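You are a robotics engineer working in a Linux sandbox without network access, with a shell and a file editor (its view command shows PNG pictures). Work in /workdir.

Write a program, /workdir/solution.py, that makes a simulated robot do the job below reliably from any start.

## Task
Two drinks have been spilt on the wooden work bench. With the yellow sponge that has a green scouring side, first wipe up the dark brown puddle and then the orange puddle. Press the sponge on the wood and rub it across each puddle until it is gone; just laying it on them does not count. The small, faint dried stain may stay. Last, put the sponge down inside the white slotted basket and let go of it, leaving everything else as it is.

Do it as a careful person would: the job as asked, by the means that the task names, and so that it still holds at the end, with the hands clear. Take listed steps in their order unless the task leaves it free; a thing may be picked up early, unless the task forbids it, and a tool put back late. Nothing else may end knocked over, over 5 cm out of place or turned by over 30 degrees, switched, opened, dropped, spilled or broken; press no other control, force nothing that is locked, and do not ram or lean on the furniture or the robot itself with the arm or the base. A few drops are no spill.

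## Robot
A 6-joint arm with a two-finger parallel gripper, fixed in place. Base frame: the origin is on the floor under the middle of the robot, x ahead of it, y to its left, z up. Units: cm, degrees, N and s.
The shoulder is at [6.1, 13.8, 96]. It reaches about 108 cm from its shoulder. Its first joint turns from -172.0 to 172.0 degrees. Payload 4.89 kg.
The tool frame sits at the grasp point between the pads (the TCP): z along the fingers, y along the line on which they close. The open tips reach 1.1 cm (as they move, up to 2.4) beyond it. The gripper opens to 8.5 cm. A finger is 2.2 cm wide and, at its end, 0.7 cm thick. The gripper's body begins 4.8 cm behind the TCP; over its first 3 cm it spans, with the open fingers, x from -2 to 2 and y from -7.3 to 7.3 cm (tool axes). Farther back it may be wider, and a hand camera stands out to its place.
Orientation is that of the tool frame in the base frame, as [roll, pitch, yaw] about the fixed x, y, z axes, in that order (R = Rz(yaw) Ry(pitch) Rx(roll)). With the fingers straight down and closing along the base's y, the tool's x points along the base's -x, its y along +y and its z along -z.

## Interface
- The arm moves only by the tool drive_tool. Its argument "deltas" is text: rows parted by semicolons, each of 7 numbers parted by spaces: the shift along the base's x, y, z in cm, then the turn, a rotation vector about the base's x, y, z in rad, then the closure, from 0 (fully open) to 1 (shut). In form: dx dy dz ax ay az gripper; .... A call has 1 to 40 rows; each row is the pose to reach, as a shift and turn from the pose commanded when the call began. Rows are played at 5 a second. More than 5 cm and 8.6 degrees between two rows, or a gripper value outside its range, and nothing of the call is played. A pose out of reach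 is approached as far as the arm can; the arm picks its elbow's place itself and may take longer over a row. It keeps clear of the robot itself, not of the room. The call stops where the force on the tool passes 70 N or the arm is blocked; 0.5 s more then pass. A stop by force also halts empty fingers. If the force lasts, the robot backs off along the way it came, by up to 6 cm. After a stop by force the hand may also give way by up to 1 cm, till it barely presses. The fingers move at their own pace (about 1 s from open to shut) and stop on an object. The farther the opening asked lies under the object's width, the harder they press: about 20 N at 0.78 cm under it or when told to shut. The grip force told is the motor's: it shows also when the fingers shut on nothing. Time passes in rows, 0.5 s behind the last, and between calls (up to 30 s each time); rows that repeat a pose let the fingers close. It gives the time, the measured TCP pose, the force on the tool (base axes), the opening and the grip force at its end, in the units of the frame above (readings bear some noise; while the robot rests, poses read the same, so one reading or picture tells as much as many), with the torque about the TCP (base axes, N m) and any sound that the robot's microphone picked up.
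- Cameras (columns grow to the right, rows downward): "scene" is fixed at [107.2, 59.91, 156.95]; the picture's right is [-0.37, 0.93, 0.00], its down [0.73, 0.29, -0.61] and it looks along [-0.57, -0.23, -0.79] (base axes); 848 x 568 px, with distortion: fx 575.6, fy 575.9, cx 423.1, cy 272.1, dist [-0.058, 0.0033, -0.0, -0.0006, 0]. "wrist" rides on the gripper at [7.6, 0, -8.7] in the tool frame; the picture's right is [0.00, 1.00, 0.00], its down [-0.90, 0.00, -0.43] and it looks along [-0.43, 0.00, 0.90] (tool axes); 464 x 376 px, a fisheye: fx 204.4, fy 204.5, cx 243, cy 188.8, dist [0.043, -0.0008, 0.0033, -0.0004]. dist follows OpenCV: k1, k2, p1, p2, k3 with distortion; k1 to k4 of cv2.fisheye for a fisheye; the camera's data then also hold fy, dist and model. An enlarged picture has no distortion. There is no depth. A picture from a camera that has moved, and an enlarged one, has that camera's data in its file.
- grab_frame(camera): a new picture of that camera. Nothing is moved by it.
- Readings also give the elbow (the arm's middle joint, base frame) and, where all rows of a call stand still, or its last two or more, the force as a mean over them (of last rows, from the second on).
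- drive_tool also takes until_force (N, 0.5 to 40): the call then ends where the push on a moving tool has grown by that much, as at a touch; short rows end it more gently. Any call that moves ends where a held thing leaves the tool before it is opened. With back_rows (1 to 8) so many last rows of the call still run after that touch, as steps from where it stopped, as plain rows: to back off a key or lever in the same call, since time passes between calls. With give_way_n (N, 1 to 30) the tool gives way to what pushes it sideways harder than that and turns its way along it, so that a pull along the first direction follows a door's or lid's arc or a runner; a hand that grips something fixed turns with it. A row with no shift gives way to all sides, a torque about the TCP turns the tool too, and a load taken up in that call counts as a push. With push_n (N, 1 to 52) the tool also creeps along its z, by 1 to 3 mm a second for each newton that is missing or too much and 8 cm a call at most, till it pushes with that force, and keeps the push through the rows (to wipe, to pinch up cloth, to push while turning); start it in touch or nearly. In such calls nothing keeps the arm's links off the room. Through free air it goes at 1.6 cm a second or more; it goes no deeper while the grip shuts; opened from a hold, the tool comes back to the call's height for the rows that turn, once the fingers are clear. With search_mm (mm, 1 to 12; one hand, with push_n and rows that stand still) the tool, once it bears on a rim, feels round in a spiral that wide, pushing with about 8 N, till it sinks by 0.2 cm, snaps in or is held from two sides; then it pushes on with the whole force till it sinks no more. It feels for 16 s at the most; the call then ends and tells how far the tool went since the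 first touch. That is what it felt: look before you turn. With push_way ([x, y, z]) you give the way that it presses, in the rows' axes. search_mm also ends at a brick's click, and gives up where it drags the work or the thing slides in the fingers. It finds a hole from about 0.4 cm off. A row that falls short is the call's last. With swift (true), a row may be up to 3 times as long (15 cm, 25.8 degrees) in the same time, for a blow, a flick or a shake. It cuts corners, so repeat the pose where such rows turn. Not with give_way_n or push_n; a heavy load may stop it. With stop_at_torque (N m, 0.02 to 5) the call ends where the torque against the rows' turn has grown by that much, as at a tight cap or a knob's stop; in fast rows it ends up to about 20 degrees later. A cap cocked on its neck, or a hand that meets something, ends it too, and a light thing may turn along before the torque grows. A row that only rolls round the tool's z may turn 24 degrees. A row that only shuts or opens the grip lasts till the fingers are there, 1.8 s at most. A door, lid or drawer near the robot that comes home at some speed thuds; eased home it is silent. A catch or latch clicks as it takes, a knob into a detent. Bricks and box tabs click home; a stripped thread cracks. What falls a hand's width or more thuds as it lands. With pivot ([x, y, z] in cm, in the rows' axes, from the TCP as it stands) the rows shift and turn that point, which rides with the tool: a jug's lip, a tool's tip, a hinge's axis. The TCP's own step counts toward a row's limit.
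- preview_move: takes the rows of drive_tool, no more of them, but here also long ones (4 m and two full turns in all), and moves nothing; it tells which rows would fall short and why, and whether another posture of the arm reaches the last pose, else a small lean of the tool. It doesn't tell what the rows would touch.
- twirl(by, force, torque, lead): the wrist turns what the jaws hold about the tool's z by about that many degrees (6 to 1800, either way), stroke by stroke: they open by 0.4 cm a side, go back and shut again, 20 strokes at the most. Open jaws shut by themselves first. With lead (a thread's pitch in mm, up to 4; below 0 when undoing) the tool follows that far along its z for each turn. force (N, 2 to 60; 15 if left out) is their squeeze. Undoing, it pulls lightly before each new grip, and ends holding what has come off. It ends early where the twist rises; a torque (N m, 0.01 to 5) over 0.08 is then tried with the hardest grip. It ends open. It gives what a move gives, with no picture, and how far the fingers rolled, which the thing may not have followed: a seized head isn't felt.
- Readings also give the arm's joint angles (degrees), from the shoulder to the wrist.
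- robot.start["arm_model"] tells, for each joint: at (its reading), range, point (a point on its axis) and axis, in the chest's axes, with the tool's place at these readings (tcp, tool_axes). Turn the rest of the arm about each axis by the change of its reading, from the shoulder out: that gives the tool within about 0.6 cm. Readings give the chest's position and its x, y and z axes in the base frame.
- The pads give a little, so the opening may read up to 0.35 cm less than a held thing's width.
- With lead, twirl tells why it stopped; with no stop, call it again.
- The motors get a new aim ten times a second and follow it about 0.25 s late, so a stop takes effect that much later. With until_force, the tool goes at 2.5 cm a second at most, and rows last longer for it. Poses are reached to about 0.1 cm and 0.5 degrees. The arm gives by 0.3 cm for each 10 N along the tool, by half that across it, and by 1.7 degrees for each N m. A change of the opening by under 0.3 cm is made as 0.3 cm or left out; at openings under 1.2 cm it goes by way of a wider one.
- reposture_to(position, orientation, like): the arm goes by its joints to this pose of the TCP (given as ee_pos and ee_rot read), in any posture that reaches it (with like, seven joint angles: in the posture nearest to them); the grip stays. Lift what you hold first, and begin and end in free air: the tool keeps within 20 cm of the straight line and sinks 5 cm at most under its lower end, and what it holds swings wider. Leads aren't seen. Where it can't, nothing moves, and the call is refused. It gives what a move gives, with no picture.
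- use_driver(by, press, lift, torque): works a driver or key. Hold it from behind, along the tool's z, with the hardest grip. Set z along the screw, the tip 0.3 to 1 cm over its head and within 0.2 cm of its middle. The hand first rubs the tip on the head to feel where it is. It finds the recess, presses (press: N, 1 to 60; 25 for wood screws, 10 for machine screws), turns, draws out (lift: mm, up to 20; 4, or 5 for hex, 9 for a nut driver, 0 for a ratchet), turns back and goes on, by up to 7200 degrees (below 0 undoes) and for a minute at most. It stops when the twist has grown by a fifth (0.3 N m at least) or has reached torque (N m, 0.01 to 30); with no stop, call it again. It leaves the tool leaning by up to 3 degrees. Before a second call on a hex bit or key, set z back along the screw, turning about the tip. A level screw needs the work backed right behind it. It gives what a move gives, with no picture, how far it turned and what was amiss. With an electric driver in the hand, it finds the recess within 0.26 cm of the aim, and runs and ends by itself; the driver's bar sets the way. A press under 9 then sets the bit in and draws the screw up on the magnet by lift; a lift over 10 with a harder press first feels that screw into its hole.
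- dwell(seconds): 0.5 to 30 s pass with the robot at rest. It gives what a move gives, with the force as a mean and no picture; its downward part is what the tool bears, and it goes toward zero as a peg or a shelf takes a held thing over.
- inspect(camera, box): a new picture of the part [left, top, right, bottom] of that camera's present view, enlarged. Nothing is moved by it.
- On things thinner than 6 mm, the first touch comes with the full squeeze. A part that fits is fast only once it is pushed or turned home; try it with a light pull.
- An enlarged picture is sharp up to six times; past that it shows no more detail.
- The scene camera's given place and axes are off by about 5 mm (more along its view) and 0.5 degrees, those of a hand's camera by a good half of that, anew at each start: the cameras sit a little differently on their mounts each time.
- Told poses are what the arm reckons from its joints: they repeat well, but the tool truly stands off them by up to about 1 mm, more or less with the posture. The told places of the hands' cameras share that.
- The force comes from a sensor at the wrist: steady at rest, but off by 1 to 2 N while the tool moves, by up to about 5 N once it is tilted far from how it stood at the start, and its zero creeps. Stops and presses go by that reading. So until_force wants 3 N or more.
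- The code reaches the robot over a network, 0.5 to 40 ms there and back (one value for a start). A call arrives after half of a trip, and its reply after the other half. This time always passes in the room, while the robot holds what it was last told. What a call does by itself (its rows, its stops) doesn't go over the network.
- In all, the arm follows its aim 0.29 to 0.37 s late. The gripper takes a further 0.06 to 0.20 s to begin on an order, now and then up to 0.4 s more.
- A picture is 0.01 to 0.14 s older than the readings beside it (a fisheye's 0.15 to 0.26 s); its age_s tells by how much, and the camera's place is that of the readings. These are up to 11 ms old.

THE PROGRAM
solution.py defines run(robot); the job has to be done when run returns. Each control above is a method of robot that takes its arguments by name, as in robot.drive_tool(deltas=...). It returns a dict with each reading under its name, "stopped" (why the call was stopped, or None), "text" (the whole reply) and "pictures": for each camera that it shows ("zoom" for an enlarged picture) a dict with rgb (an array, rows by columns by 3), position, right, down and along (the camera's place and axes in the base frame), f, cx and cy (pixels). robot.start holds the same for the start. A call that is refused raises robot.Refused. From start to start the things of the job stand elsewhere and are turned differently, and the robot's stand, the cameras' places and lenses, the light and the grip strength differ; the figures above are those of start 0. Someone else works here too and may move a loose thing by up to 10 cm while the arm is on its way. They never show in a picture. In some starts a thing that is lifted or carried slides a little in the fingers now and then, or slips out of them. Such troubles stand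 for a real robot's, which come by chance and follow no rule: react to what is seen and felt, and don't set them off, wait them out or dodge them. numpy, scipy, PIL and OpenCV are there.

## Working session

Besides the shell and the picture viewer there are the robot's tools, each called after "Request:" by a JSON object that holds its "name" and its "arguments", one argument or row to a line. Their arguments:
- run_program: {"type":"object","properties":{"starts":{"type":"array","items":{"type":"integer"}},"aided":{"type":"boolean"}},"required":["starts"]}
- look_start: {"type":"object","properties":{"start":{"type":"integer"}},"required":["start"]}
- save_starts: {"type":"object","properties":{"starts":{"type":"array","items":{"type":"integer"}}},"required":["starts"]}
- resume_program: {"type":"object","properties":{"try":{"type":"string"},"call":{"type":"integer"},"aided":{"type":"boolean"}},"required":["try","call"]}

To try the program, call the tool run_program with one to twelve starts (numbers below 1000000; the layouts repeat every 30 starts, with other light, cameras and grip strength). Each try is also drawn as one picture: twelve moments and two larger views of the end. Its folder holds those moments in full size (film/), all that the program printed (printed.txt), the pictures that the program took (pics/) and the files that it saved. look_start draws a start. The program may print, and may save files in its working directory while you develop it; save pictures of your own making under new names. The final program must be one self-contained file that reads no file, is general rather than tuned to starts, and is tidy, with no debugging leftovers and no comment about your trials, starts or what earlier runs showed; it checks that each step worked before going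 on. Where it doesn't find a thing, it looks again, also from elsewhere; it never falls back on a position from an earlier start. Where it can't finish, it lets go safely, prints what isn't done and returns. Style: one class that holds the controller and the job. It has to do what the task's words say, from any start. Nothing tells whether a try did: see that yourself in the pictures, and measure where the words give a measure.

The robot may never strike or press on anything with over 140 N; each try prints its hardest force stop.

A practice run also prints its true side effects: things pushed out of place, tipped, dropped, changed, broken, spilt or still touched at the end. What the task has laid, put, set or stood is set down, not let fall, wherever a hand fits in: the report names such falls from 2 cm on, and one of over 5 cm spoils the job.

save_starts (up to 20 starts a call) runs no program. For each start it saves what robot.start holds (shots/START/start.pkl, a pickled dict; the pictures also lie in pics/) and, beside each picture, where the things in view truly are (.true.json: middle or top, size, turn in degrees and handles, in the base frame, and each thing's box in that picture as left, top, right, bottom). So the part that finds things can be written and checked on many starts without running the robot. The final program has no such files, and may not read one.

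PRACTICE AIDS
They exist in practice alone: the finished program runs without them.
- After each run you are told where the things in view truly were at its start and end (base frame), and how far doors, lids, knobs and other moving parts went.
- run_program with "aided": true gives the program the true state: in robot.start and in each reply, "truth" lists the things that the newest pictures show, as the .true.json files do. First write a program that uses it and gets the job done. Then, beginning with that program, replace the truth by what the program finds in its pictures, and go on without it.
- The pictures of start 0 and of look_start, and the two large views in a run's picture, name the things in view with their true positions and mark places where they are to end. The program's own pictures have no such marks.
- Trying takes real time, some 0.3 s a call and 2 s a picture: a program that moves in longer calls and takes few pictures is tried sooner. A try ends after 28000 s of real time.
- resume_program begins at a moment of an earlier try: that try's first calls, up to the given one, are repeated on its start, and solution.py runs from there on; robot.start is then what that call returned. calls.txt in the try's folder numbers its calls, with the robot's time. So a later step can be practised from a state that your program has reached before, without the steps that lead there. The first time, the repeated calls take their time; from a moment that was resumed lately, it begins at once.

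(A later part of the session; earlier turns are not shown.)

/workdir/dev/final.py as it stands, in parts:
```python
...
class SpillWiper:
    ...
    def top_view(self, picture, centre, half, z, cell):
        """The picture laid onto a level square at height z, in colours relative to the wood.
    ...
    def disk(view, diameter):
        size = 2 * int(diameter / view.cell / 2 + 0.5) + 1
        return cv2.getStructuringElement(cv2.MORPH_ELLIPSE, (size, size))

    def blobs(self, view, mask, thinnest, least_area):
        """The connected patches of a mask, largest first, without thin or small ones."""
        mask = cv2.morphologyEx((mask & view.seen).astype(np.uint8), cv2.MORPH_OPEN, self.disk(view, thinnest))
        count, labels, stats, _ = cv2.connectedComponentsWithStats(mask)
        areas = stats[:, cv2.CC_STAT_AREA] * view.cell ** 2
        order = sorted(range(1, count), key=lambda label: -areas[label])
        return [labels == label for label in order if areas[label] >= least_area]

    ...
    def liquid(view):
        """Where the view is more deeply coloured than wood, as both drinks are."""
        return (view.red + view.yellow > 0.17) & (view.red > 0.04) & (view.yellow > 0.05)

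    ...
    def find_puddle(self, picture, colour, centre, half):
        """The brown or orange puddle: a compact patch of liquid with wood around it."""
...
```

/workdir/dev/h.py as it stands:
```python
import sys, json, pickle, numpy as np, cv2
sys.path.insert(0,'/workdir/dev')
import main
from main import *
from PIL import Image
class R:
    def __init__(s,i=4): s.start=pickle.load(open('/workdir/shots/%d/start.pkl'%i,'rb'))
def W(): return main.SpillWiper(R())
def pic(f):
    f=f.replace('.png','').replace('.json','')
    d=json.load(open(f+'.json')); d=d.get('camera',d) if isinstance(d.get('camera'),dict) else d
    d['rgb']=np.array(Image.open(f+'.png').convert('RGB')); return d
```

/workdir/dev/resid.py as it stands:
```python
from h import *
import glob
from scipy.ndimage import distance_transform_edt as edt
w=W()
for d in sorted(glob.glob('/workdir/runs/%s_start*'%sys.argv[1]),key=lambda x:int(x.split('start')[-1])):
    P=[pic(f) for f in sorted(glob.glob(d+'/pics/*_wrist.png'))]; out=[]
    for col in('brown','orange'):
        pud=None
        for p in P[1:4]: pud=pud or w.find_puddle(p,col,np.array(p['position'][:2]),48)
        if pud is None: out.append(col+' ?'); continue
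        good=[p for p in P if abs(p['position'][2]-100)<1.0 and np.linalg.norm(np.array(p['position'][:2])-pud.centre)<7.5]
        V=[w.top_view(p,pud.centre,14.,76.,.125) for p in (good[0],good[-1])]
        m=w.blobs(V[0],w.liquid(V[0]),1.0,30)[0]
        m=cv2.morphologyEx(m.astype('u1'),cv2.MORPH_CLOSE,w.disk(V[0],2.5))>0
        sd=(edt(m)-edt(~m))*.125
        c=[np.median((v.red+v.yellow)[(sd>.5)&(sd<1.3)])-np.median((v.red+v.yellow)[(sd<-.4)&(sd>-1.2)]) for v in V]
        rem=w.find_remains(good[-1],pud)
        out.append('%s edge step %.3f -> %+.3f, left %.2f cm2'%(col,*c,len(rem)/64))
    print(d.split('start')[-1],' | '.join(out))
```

Request:
{"name": "run_program", "arguments": {
  "starts": [210010,270011,330012,390013,480014,540015,630016,720017,840018,960019]
}}

```text
start 210010: the program ran to its end; ended at 119 s after 63 calls; force stops 0; side effects: none; picture: runs/028_start210010/film.png
truly, at the start (base frame, cm): sponge middle [86.9, 41.0, 77.6]; white basket top [56.0, 66.0, 76.3], turned -44.0 degrees
truly, at the end (base frame, cm): sponge middle [55.9, 66.0, 78.0]; white basket top [56.0, 66.0, 76.3], turned -44.0 degrees; slotted basket middle [56.0, 66.0, 80.5], turned -47.0 degrees; handkerchief middle [73.1, 86.5, 77.9], its own corners [[55.5, 87.1, 77.9], [72.6, 69.1, 78.0], [90.4, 86.3, 77.9], [73.9, 103.9, 78.1]], 100% lying open; table ironing board middle [66.3, 93.9, 76.9], turned -47.0 degrees; left bench drawer middle [58.0, 74.0, 64.5], slid to 0.0 (shut 0.0, open 32.0); iron middle [62.3, 109.2, 92.1], turned -56.0 degrees
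truly, parts that move: right bench drawer slides from 0 (shut) to 320 (open) mm: 0 at the start, 0 to 0 on the way, 0 at the end; disc player play key slides from 0 (shut) to 2 (open) mm: -0 at the start, -0 to -0 on the way, -0 at the end; disc player open catch slides from 0 (shut) to 6 (open) mm: -0 at the start, -0 to -0 on the way, -0 at the end; disc player skip key slides from 0 (shut) to 2 (open) mm: -0 at the start, -0 to -0 on the way, -0 at the end; left bench drawer slides from 0 (shut) to 320 (open) mm: 0 at the start, 0 to 0 on the way, 0 at the end; disc player lid turns from 0 (shut) to 100 (open) degrees: 0.1 at the start, 0.1 to 0.1 on the way, 0.1 at the end; iron heat dial turns from 0 (shut) to 270 (open) degrees: 0 at the start, 0 to 0 on the way, 0 at the end
Both puddles are wiped up and the sponge lies in the basket.

start 270011: the program ran to its end; ended at 111 s after 63 calls; force stops 0; side effects: none; picture: runs/028_start270011/film.png
truly, at the start (base frame, cm): sponge middle [71.8, 69.2, 77.6]; white basket top [47.9, 71.9, 76.3], turned -40.0 degrees
truly, at the end (base frame, cm): sponge middle [48.7, 72.2, 78.0]; white basket top [47.9, 71.9, 76.3], turned -40.0 degrees; slotted basket middle [47.9, 71.9, 80.5], turned -43.0 degrees; handkerchief middle [63.3, 93.7, 77.9], its own corners [[45.7, 93.0, 77.9], [64.2, 76.3, 78.0], [80.6, 94.9, 77.9], [62.7, 111.2, 78.1]], 100% lying open; table ironing board middle [55.9, 100.6, 76.9], turned -43.0 degrees; iron middle [50.7, 115.5, 92.1], turned -51.0 degrees
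truly, parts that move: disc player play key slides from 0 (shut) to 2 (open) mm: -0 at the start, -0 to -0 on the way, -0 at the end; disc player skip key slides from 0 (shut) to 2 (open) mm: -0 at the start, -0 to -0 on the way, -0 at the end; disc player open catch slides from 0 (shut) to 6 (open) mm: -0 at the start, -0 to -0 on the way, -0 at the end; disc player lid turns from 0 (shut) to 100 (open) degrees: 0.1 at the start, 0.1 to 0.1 on the way, 0.1 at the end; iron heat dial turns from 0 (shut) to 270 (open) degrees: 0 at the start, 0 to 0 on the way, 0 at the end
Both puddles are wiped up and the sponge lies in the basket.

start 330012: the program ran to its end; ended at 115 s after 63 calls; force stops 0; side effects: none; picture: runs/028_start330012/film.png
truly, at the start (base frame, cm): sponge middle [72.8, 38.1, 77.6]; white basket top [51.2, 64.7, 76.3], turned -42.0 degrees
truly, at the end (base frame, cm): sponge middle [51.7, 64.8, 78.0]; white basket top [51.2, 64.7, 76.3], turned -42.0 degrees; slotted basket middle [51.2, 64.7, 80.5], turned -45.0 degrees; handkerchief middle [67.7, 85.7, 77.9], its own corners [[50.0, 85.8, 77.9], [67.7, 68.3, 78.0], [85.0, 86.1, 77.9], [67.9, 103.2, 78.1]], 100% lying open; table ironing board middle [60.6, 92.9, 76.9], turned -45.0 degrees; left bench drawer middle [52.9, 72.7, 64.5], slid to 0.0 (shut 0.0, open 32.0); iron middle [56.1, 108.1, 92.1], turned -54.0 degrees
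truly, parts that move: right bench drawer slides from 0 (shut) to 320 (open) mm: 0 at the start, 0 to 0 on the way, 0 at the end; left bench drawer slides from 0 (shut) to 320 (open) mm: 0 at the start, 0 to 0 on the way, 0 at the end; disc player play key slides from 0 (shut) to 2 (open) mm: -0 at the start, -0 to -0 on the way, -0 at the end; disc player skip key slides from 0 (shut) to 2 (open) mm: -0 at the start, -0 to -0 on the way, -0 at the end; disc player open catch slides from 0 (shut) to 6 (open) mm: -0 at the start, -0 to -0 on the way, -0 at the end; disc player lid turns from 0 (shut) to 100 (open) degrees: 0.1 at the start, 0.1 to 0.1 on the way, 0.1 at the end; iron heat dial turns from 0 (shut) to 270 (open) degrees: 0 at the start, 0 to 0 on the way, 0 at the end
Both puddles are wiped up and the sponge lies in the basket.

start 390013: the program ran to its end; ended at 112 s after 63 calls; force stops 0; side effects: none; picture: runs/028_start390013/film.png
truly, at the start (base frame, cm): sponge middle [83.2, 50.9, 77.6]; white basket top [56.4, 60.5, 76.3], turned -48.0 degrees
truly, at the end (base frame, cm): sponge middle [56.4, 60.9, 78.0]; white basket top [56.4, 60.5, 76.3], turned -48.0 degrees; slotted basket middle [56.4, 60.5, 80.5], turned -51.0 degrees; handkerchief middle [74.8, 80.0, 77.9], its own corners [[57.2, 81.7, 77.9], [73.2, 62.6, 78.0], [92.0, 78.7, 77.9], [76.6, 97.3, 78.1]], 100% lying open; table ironing board middle [68.4, 87.8, 76.9], turned -51.0 degrees; left bench drawer middle [58.9, 68.4, 64.5], slid to 0.0 (shut 0.0, open 32.0); iron heat dial middle [65.6, 103.0, 90.9], turned to 0.0 degrees (shut 0.0, open 270.0); iron middle [65.4, 103.3, 92.1], turned -59.0 degrees
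truly, parts that move: left bench drawer slides from 0 (shut) to 320 (open) mm: 0 at the start, 0 to 0 on the way, 0 at the end; right bench drawer slides from 0 (shut) to 320 (open) mm: 0 at the start, 0 to 0 on the way, 0 at the end; disc player play key slides from 0 (shut) to 2 (open) mm: -0 at the start, -0 to -0 on the way, -0 at the end; disc player skip key slides from 0 (shut) to 2 (open) mm: -0 at the start, -0 to -0 on the way, -0 at the end; disc player open catch slides from 0 (shut) to 6 (open) mm: -0 at the start, -0 to -0 on the way, -0 at the end; disc player lid turns from 0 (shut) to 100 (open) degrees: 0.1 at the start, 0.1 to 0.1 on the way, 0.1 at the end; iron heat dial turns from 0 (shut) to 270 (open) degrees: 0 at the start, 0 to 0 on the way, 0 at the end
Both puddles are wiped up and the sponge lies in the basket.

start 480014: the program ran to its end; ended at 114 s after 63 calls; force stops 0; side effects: none; picture: runs/028_start480014/film.png
truly, at the start (base frame, cm): sponge middle [73.1, 47.4, 77.6]; white basket top [47.3, 73.8, 76.3], turned -41.0 degrees
truly, at the end (base frame, cm): sponge middle [48.4, 73.5, 78.0]; white basket top [47.3, 73.8, 76.3], turned -41.0 degrees; slotted basket middle [47.3, 73.8, 80.5], turned -44.0 degrees; handkerchief middle [63.2, 95.2, 77.9], its own corners [[45.6, 94.9, 77.9], [63.7, 77.8, 78.0], [80.5, 96.0, 77.9], [63.0, 112.7, 78.1]], 100% lying open; table ironing board middle [55.9, 102.2, 76.9], turned -44.0 degrees; left bench drawer middle [48.8, 81.9, 64.5], slid to 0.0 (shut 0.0, open 32.0); iron heat dial middle [51.4, 117.0, 90.9], turned to 0.0 degrees (shut 0.0, open 270.0); iron middle [51.1, 117.3, 92.1], turned -52.0 degrees
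truly, parts that move: right bench drawer slides from 0 (shut) to 320 (open) mm: 0 at the start, 0 to 0 on the way, 0 at the end; left bench drawer slides from 0 (shut) to 320 (open) mm: 0 at the start, 0 to 0 on the way, 0 at the end; disc player play key slides from 0 (shut) to 2 (open) mm: -0 at the start, -0 to -0 on the way, -0 at the end; disc player skip key slides from 0 (shut) to 2 (open) mm: -0 at the start, -0 to -0 on the way, -0 at the end; disc player open catch slides from 0 (shut) to 6 (open) mm: -0 at the start, -0 to -0 on the way, -0 at the end; disc player lid turns from 0 (shut) to 100 (open) degrees: 0.1 at the start, 0.1 to 0.1 on the way, 0.1 at the end; iron heat dial turns from 0 (shut) to 270 (open) degrees: 0 at the start, 0 to 0 on the way, 0 at the end
Both puddles are wiped up and the sponge lies in the basket.

start 540015: the program ran to its end; ended at 117 s after 63 calls; force stops 0; side effects: none; picture: runs/028_start540015/film.png
truly, at the start (base frame, cm): sponge middle [73.2, 38.1, 77.6]; white basket top [47.1, 65.3, 76.3], turned -47.0 degrees; slotted basket middle [47.1, 65.3, 80.5], turned -50.0 degrees
truly, at the end (base frame, cm): sponge middle [47.4, 65.1, 78.0]; white basket top [47.1, 65.3, 76.3], turned -47.0 degrees; slotted basket middle [47.1, 65.3, 80.5], turned -50.0 degrees; handkerchief middle [65.2, 84.9, 77.9], its own corners [[47.7, 86.4, 77.9], [63.8, 67.5, 78.0], [82.5, 83.8, 77.9], [66.9, 102.3, 78.1]], 100% lying open; table ironing board middle [58.8, 92.6, 76.9], turned -50.0 degrees; iron heat dial middle [55.8, 107.9, 90.9], turned to 0.0 degrees (shut 0.0, open 270.0); iron middle [55.6, 108.1, 92.1], turned -58.0 degrees
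truly, parts that move: disc player play key slides from 0 (shut) to 2 (open) mm: -0 at the start, -0 to -0 on the way, -0 at the end; disc player skip key slides from 0 (shut) to 2 (open) mm: -0 at the start, -0 to -0 on the way, -0 at the end; disc player open catch slides from 0 (shut) to 6 (open) mm: -0 at the start, -0 to -0 on the way, -0 at the end; disc player lid turns from 0 (shut) to 100 (open) degrees: 0.1 at the start, 0.1 to 0.1 on the way, 0.1 at the end; iron heat dial turns from 0 (shut) to 270 (open) degrees: 0 at the start, 0 to 0 on the way, 0 at the end
Both puddles are wiped up and the sponge lies in the basket.

start 630016: the program ran to its end; ended at 111 s after 61 calls; force stops 0; side effects: none; picture: runs/028_start630016/film.png
truly, at the start (base frame, cm): sponge middle [71.0, 60.7, 77.6]; white basket top [45.5, 68.2, 76.3], turned -41.0 degrees
truly, at the end (base frame, cm): sponge middle [46.1, 67.9, 78.0]; white basket top [45.5, 68.2, 76.3], turned -41.0 degrees; slotted basket middle [45.5, 68.2, 80.5], turned -44.0 degrees; handkerchief middle [61.6, 89.6, 77.9], its own corners [[43.9, 89.3, 77.9], [61.9, 72.1, 78.0], [78.9, 90.2, 77.9], [61.5, 107.0, 78.1]], 100% lying open; table ironing board middle [54.4, 96.6, 76.9], turned -44.0 degrees; iron heat dial middle [49.9, 111.5, 90.9], turned to 0.0 degrees (shut 0.0, open 270.0); iron middle [49.6, 111.7, 92.1], turned -53.0 degrees
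truly, parts that move: disc player play key slides from 0 (shut) to 2 (open) mm: -0 at the start, -0 to -0 on the way, -0 at the end; disc player skip key slides from 0 (shut) to 2 (open) mm: -0 at the start, -0 to -0 on the way, -0 at the end; disc player open catch slides from 0 (shut) to 6 (open) mm: -0 at the start, -0 to -0 on the way, -0 at the end; disc player lid turns from 0 (shut) to 100 (open) degrees: 0.1 at the start, 0.1 to 0.1 on the way, 0.1 at the end; iron heat dial turns from 0 (shut) to 270 (open) degrees: 0 at the start, 0 to 0 on the way, 0 at the end
Both puddles are wiped up and the sponge lies in the basket.

start 720017: the program ran to its end; ended at 114 s after 63 calls; force stops 0; side effects: none; picture: runs/028_start720017/film.png
truly, at the start (base frame, cm): sponge middle [62.9, 49.4, 77.6]; white basket top [37.5, 72.9, 76.3], turned -38.0 degrees
truly, at the end (base frame, cm): sponge middle [37.8, 73.2, 78.0]; white basket top [37.5, 72.9, 76.3], turned -38.0 degrees; slotted basket middle [37.5, 72.9, 80.5], turned -41.0 degrees; handkerchief middle [52.4, 95.1, 77.9], its own corners [[34.8, 93.9, 77.9], [53.7, 77.7, 78.0], [69.6, 96.7, 77.9], [51.3, 112.5, 78.1]], 100% lying open; table ironing board middle [44.8, 101.7, 76.9], turned -41.0 degrees; left bench drawer middle [38.7, 81.0, 64.5], slid to 0.0 (shut 0.0, open 32.0); iron heat dial middle [39.5, 116.3, 90.9], turned to 0.0 degrees (shut 0.0, open 270.0); iron middle [39.2, 116.5, 92.1], turned -50.0 degrees
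truly, parts that move: right bench drawer slides from 0 (shut) to 320 (open) mm: 0 at the start, 0 to 0 on the way, 0 at the end; left bench drawer slides from 0 (shut) to 320 (open) mm: 0 at the start, 0 to 0 on the way, 0 at the end; disc player play key slides from 0 (shut) to 2 (open) mm: -0 at the start, -0 to -0 on the way, -0 at the end; disc player skip key slides from 0 (shut) to 2 (open) mm: -0 at the start, -0 to -0 on the way, -0 at the end; disc player open catch slides from 0 (shut) to 6 (open) mm: -0 at the start, -0 to -0 on the way, -0 at the end; disc player lid turns from 0 (shut) to 100 (open) degrees: 0.1 at the start, 0.1 to 0.1 on the way, 0.1 at the end; iron heat dial turns from 0 (shut) to 270 (open) degrees: 0 at the start, 0 to 0 on the way, 0 at the end
Both puddles are wiped up and the sponge lies in the basket.

start 840018: the program ran to its end; ended at 114 s after 61 calls; force stops 0; side effects: none; picture: runs/028_start840018/film.png
truly, at the start (base frame, cm): sponge middle [79.3, 51.2, 77.6]; white basket top [55.7, 62.2, 76.3], turned -47.0 degrees
truly, at the end (base frame, cm): sponge middle [56.3, 61.9, 78.0]; white basket top [55.7, 62.2, 76.3], turned -47.0 degrees; slotted basket middle [55.7, 62.2, 80.5], turned -50.0 degrees; handkerchief middle [73.9, 81.9, 77.9], its own corners [[56.3, 83.4, 77.9], [72.5, 64.5, 78.0], [91.2, 80.8, 77.9], [75.6, 99.2, 78.1]], 100% lying open; table ironing board middle [67.4, 89.6, 76.9], turned -50.0 degrees; iron middle [64.2, 105.1, 92.1], turned -58.0 degrees
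truly, parts that move: disc player play key slides from 0 (shut) to 2 (open) mm: -0 at the start, -0 to -0 on the way, -0 at the end; disc player skip key slides from 0 (shut) to 2 (open) mm: -0 at the start, -0 to -0 on the way, -0 at the end; disc player open catch slides from 0 (shut) to 6 (open) mm: -0 at the start, -0 to -0 on the way, -0 at the end; disc player lid turns from 0 (shut) to 100 (open) degrees: 0.1 at the start, 0.1 to 0.1 on the way, 0.1 at the end; iron heat dial turns from 0 (shut) to 270 (open) degrees: 0 at the start, 0 to 0 on the way, 0 at the end
Both puddles are wiped up and the sponge lies in the basket.

start 960019: the program ran to its end; ended at 143 s after 80 calls; force stops 0; side effects: none; picture: runs/028_start960019/film.png
truly, at the start (base frame, cm): sponge middle [84.9, 56.2, 77.6]; white basket top [56.6, 66.6, 76.3], turned -44.0 degrees
truly, at the end (base frame, cm): sponge middle [56.7, 66.5, 78.0]; white basket top [56.6, 66.6, 76.3], turned -44.0 degrees; slotted basket middle [56.6, 66.6, 80.5], turned -47.0 degrees; handkerchief middle [73.8, 87.1, 77.9], its own corners [[56.2, 87.7, 77.9], [73.2, 69.7, 78.0], [91.1, 86.9, 77.9], [74.6, 104.5, 78.1]], 100% lying open; table ironing board middle [66.9, 94.5, 76.9], turned -47.0 degrees; iron heat dial middle [63.2, 109.5, 90.9], turned to 0.0 degrees (shut 0.0, open 270.0); iron middle [63.0, 109.8, 92.1], turned -56.0 degrees
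truly, parts that move: right bench drawer slides from 0 (shut) to 320 (open) mm: 0 at the start, 0 to 0 on the way, 0 at the end; left bench drawer slides from 0 (shut) to 320 (open) mm: 0 at the start, 0 to 0 on the way, 0 at the end; disc player play key slides from 0 (shut) to 2 (open) mm: -0 at the start, -0 to -0 on the way, -0 at the end; disc player skip key slides from 0 (shut) to 2 (open) mm: -0 at the start, -0 to -0 on the way, -0 at the end; disc player open catch slides from 0 (shut) to 6 (open) mm: -0 at the start, -0 to -0 on the way, -0 at the end; disc player lid turns from 0 (shut) to 100 (open) degrees: 0.1 at the start, 0.1 to 0.1 on the way, 0.1 at the end; iron heat dial turns from 0 (shut) to 270 (open) degrees: 0 at the start, 0 to 0 on the way, 0 at the end
Both puddles are wiped up and the sponge lies in the basket.
```

```bash
cd /workdir/dev && python3 resid.py 028; python3 after.py '02[78]' && cp /tmp/a.png /tmp/after_027_028.png; cat > stretch.py <<'E'
from h import *
import glob
from scipy.ndimage import distance_transform_edt as edt
w=W(); top=[];bot=[]
for d in sys.argv[1:]:
    P=[pic(f) for f in sorted(glob.glob('/workdir/runs/'+d+'/pics/*_wrist.png'))]
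    pud=None
    for p in P[1:4]: pud=pud or w.find_puddle(p,'orange',np.array(p['position'][:2]),48)
    good=[p for p in P if abs(p['position'][2]-100)<1.0 and np.linalg.norm(np.array(p['position'][:2])-pud.centre)<7.5]
    V=[w.top_view(p,pud.centre,14.,76.,.125) for p in (good[0],good[-2],good[-1])]
    m=w.blobs(V[0],w.liquid(V[0]),1.0,30)[0]; m=cv2.morphologyEx(m.astype('u1'),cv2.MORPH_CLOSE,w.disk(V[0],2.5))>0
    sd=(edt(m)-edt(~m))*.125
    s0=V[0].red+V[0].yellow; s1=(V[1].red+V[1].yellow+V[2].red+V[2].yellow)/2
    print(d,'profile outside->inside',[round(float(np.median(s1[(sd>a)&(sd<a+.5)])),3) for a in np.arange(-2.5,3,.5)])
    f=lambda s:np.dstack([np.clip(128+cv2.GaussianBlur(s,(0,0),1.5)*1000,0,255).astype('u1')]*3).copy()
    a=f(s0); cv2.putText(a,d.split('start')[-1],(3,16),0,.55,(255,0,0),2); top.append(a); bot.append(f(s1))
Image.fromarray(np.vstack([np.hstack(top),np.hstack(bot)])).save('/tmp/st.png')
E
python3 stretch.py 026_start7225 027_start105006 026_start1220 027_start15000 027_start60003
```

```text
210010 brown edge step 1.305 -> +0.008, left 0.00 cm2 | orange edge step 0.304 -> +0.005, left 0.00 cm2
270011 brown edge step 1.325 -> +0.006, left 0.00 cm2 | orange edge step 0.361 -> +0.031, left 0.00 cm2
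330012 brown edge step 0.946 -> -0.008, left 0.00 cm2 | orange edge step 0.347 -> +0.018, left 0.00 cm2
390013 brown edge step 1.248 -> +0.010, left 0.00 cm2 | orange edge step 0.350 -> +0.019, left 0.00 cm2
480014 brown edge step 0.992 -> +0.002, left 0.00 cm2 | orange edge step 0.313 -> +0.024, left 0.00 cm2
540015 brown edge step 1.030 -> -0.029, left 0.00 cm2 | orange edge step 0.276 -> -0.002, left 0.00 cm2
630016 brown edge step 1.214 -> -0.003, left 0.00 cm2 | orange edge step 0.327 -> +0.004, left 0.00 cm2
720017 brown edge step 0.933 -> +0.006, left 0.00 cm2 | orange edge step 0.360 -> +0.029, left 0.00 cm2
840018 brown edge step 1.293 -> +0.001, left 0.00 cm2 | orange edge step 0.348 -> +0.025, left 0.00 cm2
960019 brown edge step 1.033 -> -0.009, left 0.00 cm2 | orange edge step 0.329 -> +0.005, left 0.00 cm2
026_start7225 profile outside->inside [-0.017, -0.014, -0.013, -0.005, 0.005, 0.019, 0.028, 0.038, 0.038, 0.045, 0.044]
027_start105006 profile outside->inside [-0.012, -0.009, -0.007, 0.006, 0.013, 0.024, 0.033, 0.04, 0.047, 0.057, 0.051]
026_start1220 profile outside->inside [-0.007, -0.003, -0.004, 0.007, 0.014, 0.02, 0.032, 0.035, 0.039, 0.049, 0.044]
027_start15000 profile outside->inside [-0.006, -0.002, -0.0, 0.005, 0.017, 0.023, 0.03, 0.039, 0.041, 0.045, 0.041]
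027_start60003 profile outside->inside [0.008, 0.011, 0.008, 0.009, -0.002, -0.003, 0.001, 0.001, 0.005, 0.008, 0.005]
```

View /tmp/st.png

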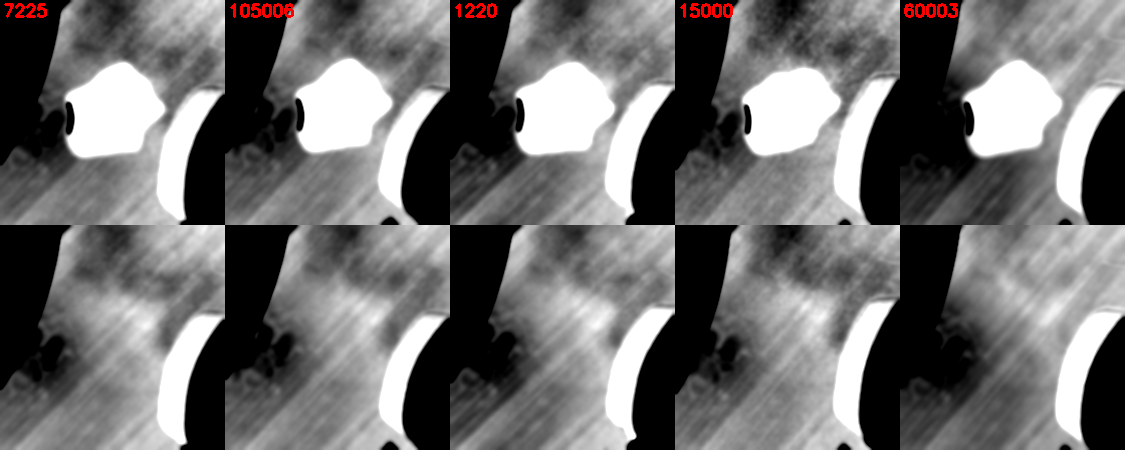

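View /tmp/after_027_028.png

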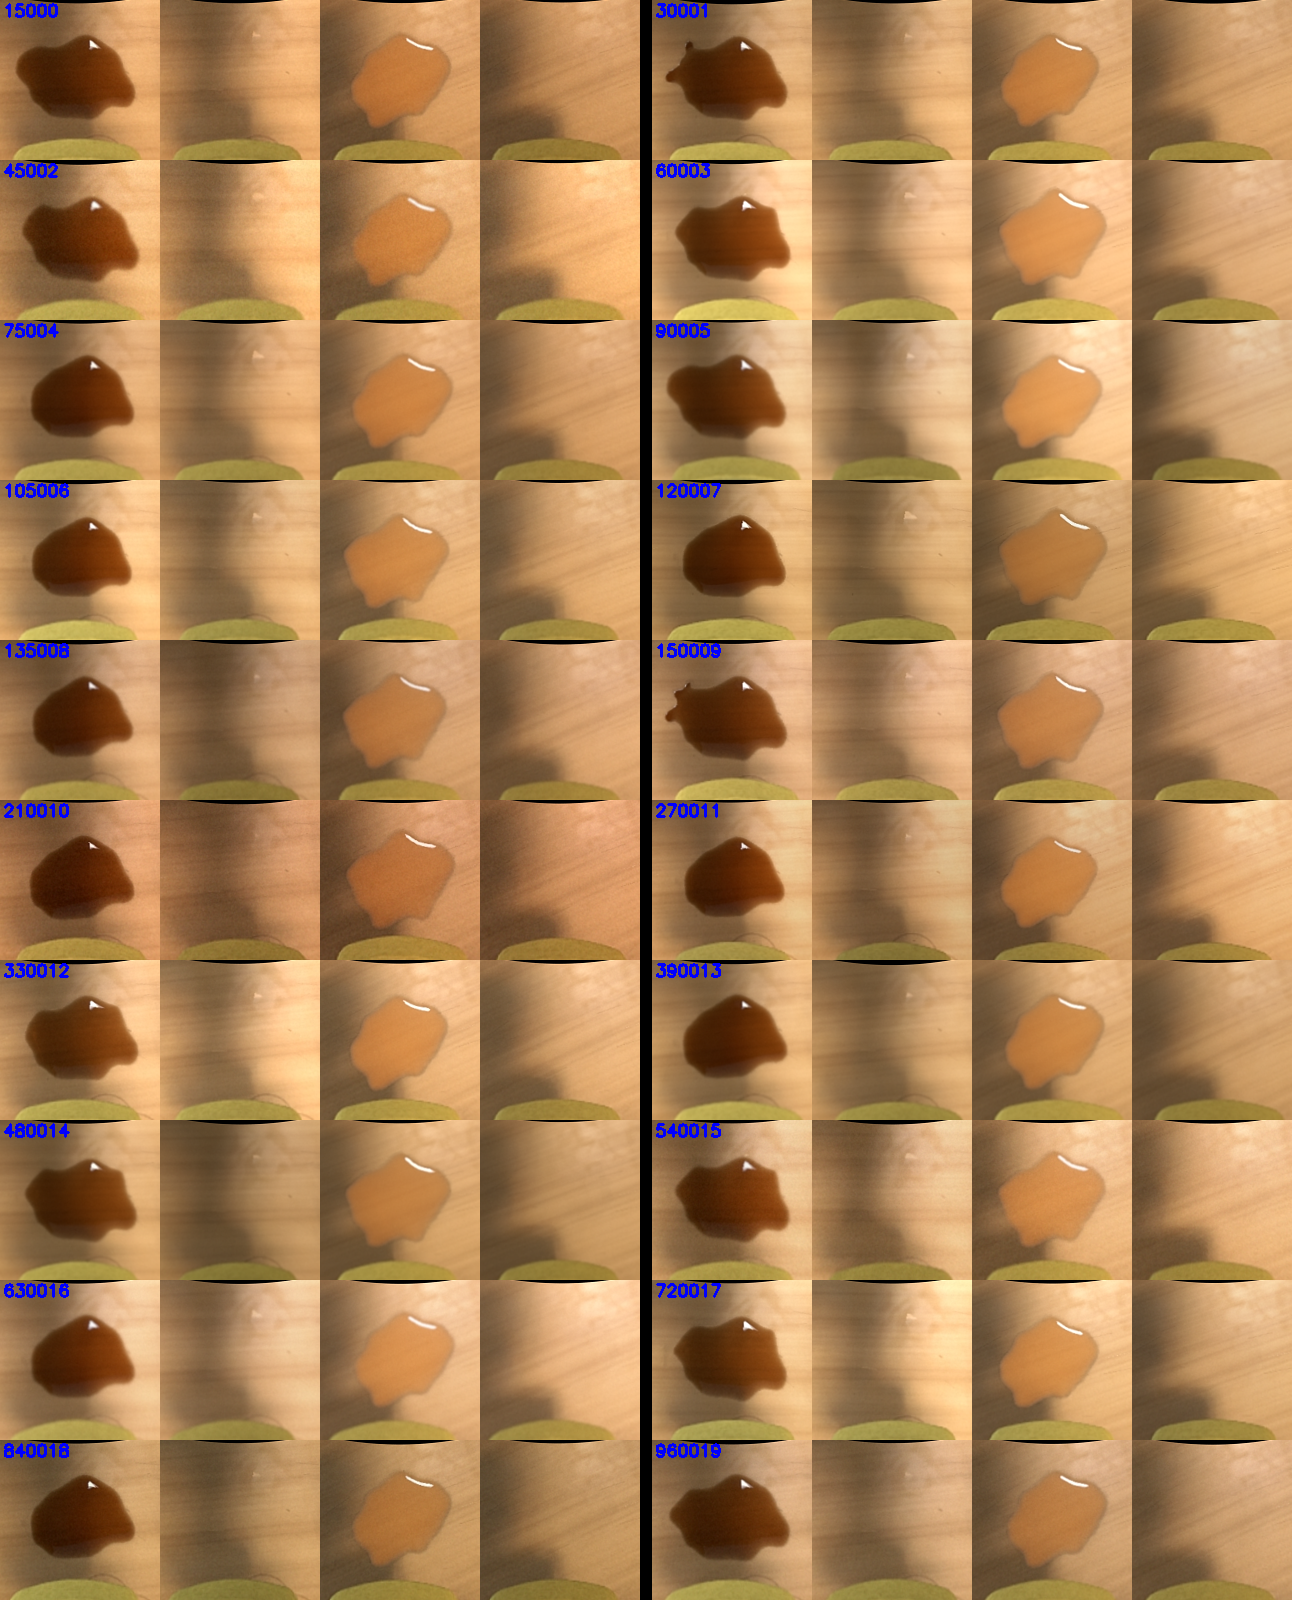

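```bash
cd /workdir && md5sum solution.py dev/final.py; grep -c "dbg\|open(\|truth\|DEBUG" solution.py; cat runs/02[678]_start*/printed.txt | sort | uniq -c; tail -4 solution.py
```

```text
b9d43c73c1ceff95571d4d23673b4dde  solution.py
b9d43c73c1ceff95571d4d23673b4dde  dev/final.py
0
     30 Both puddles are wiped up and the sponge lies in the basket.


def run(robot):
    SpillWiper(robot).run()
```

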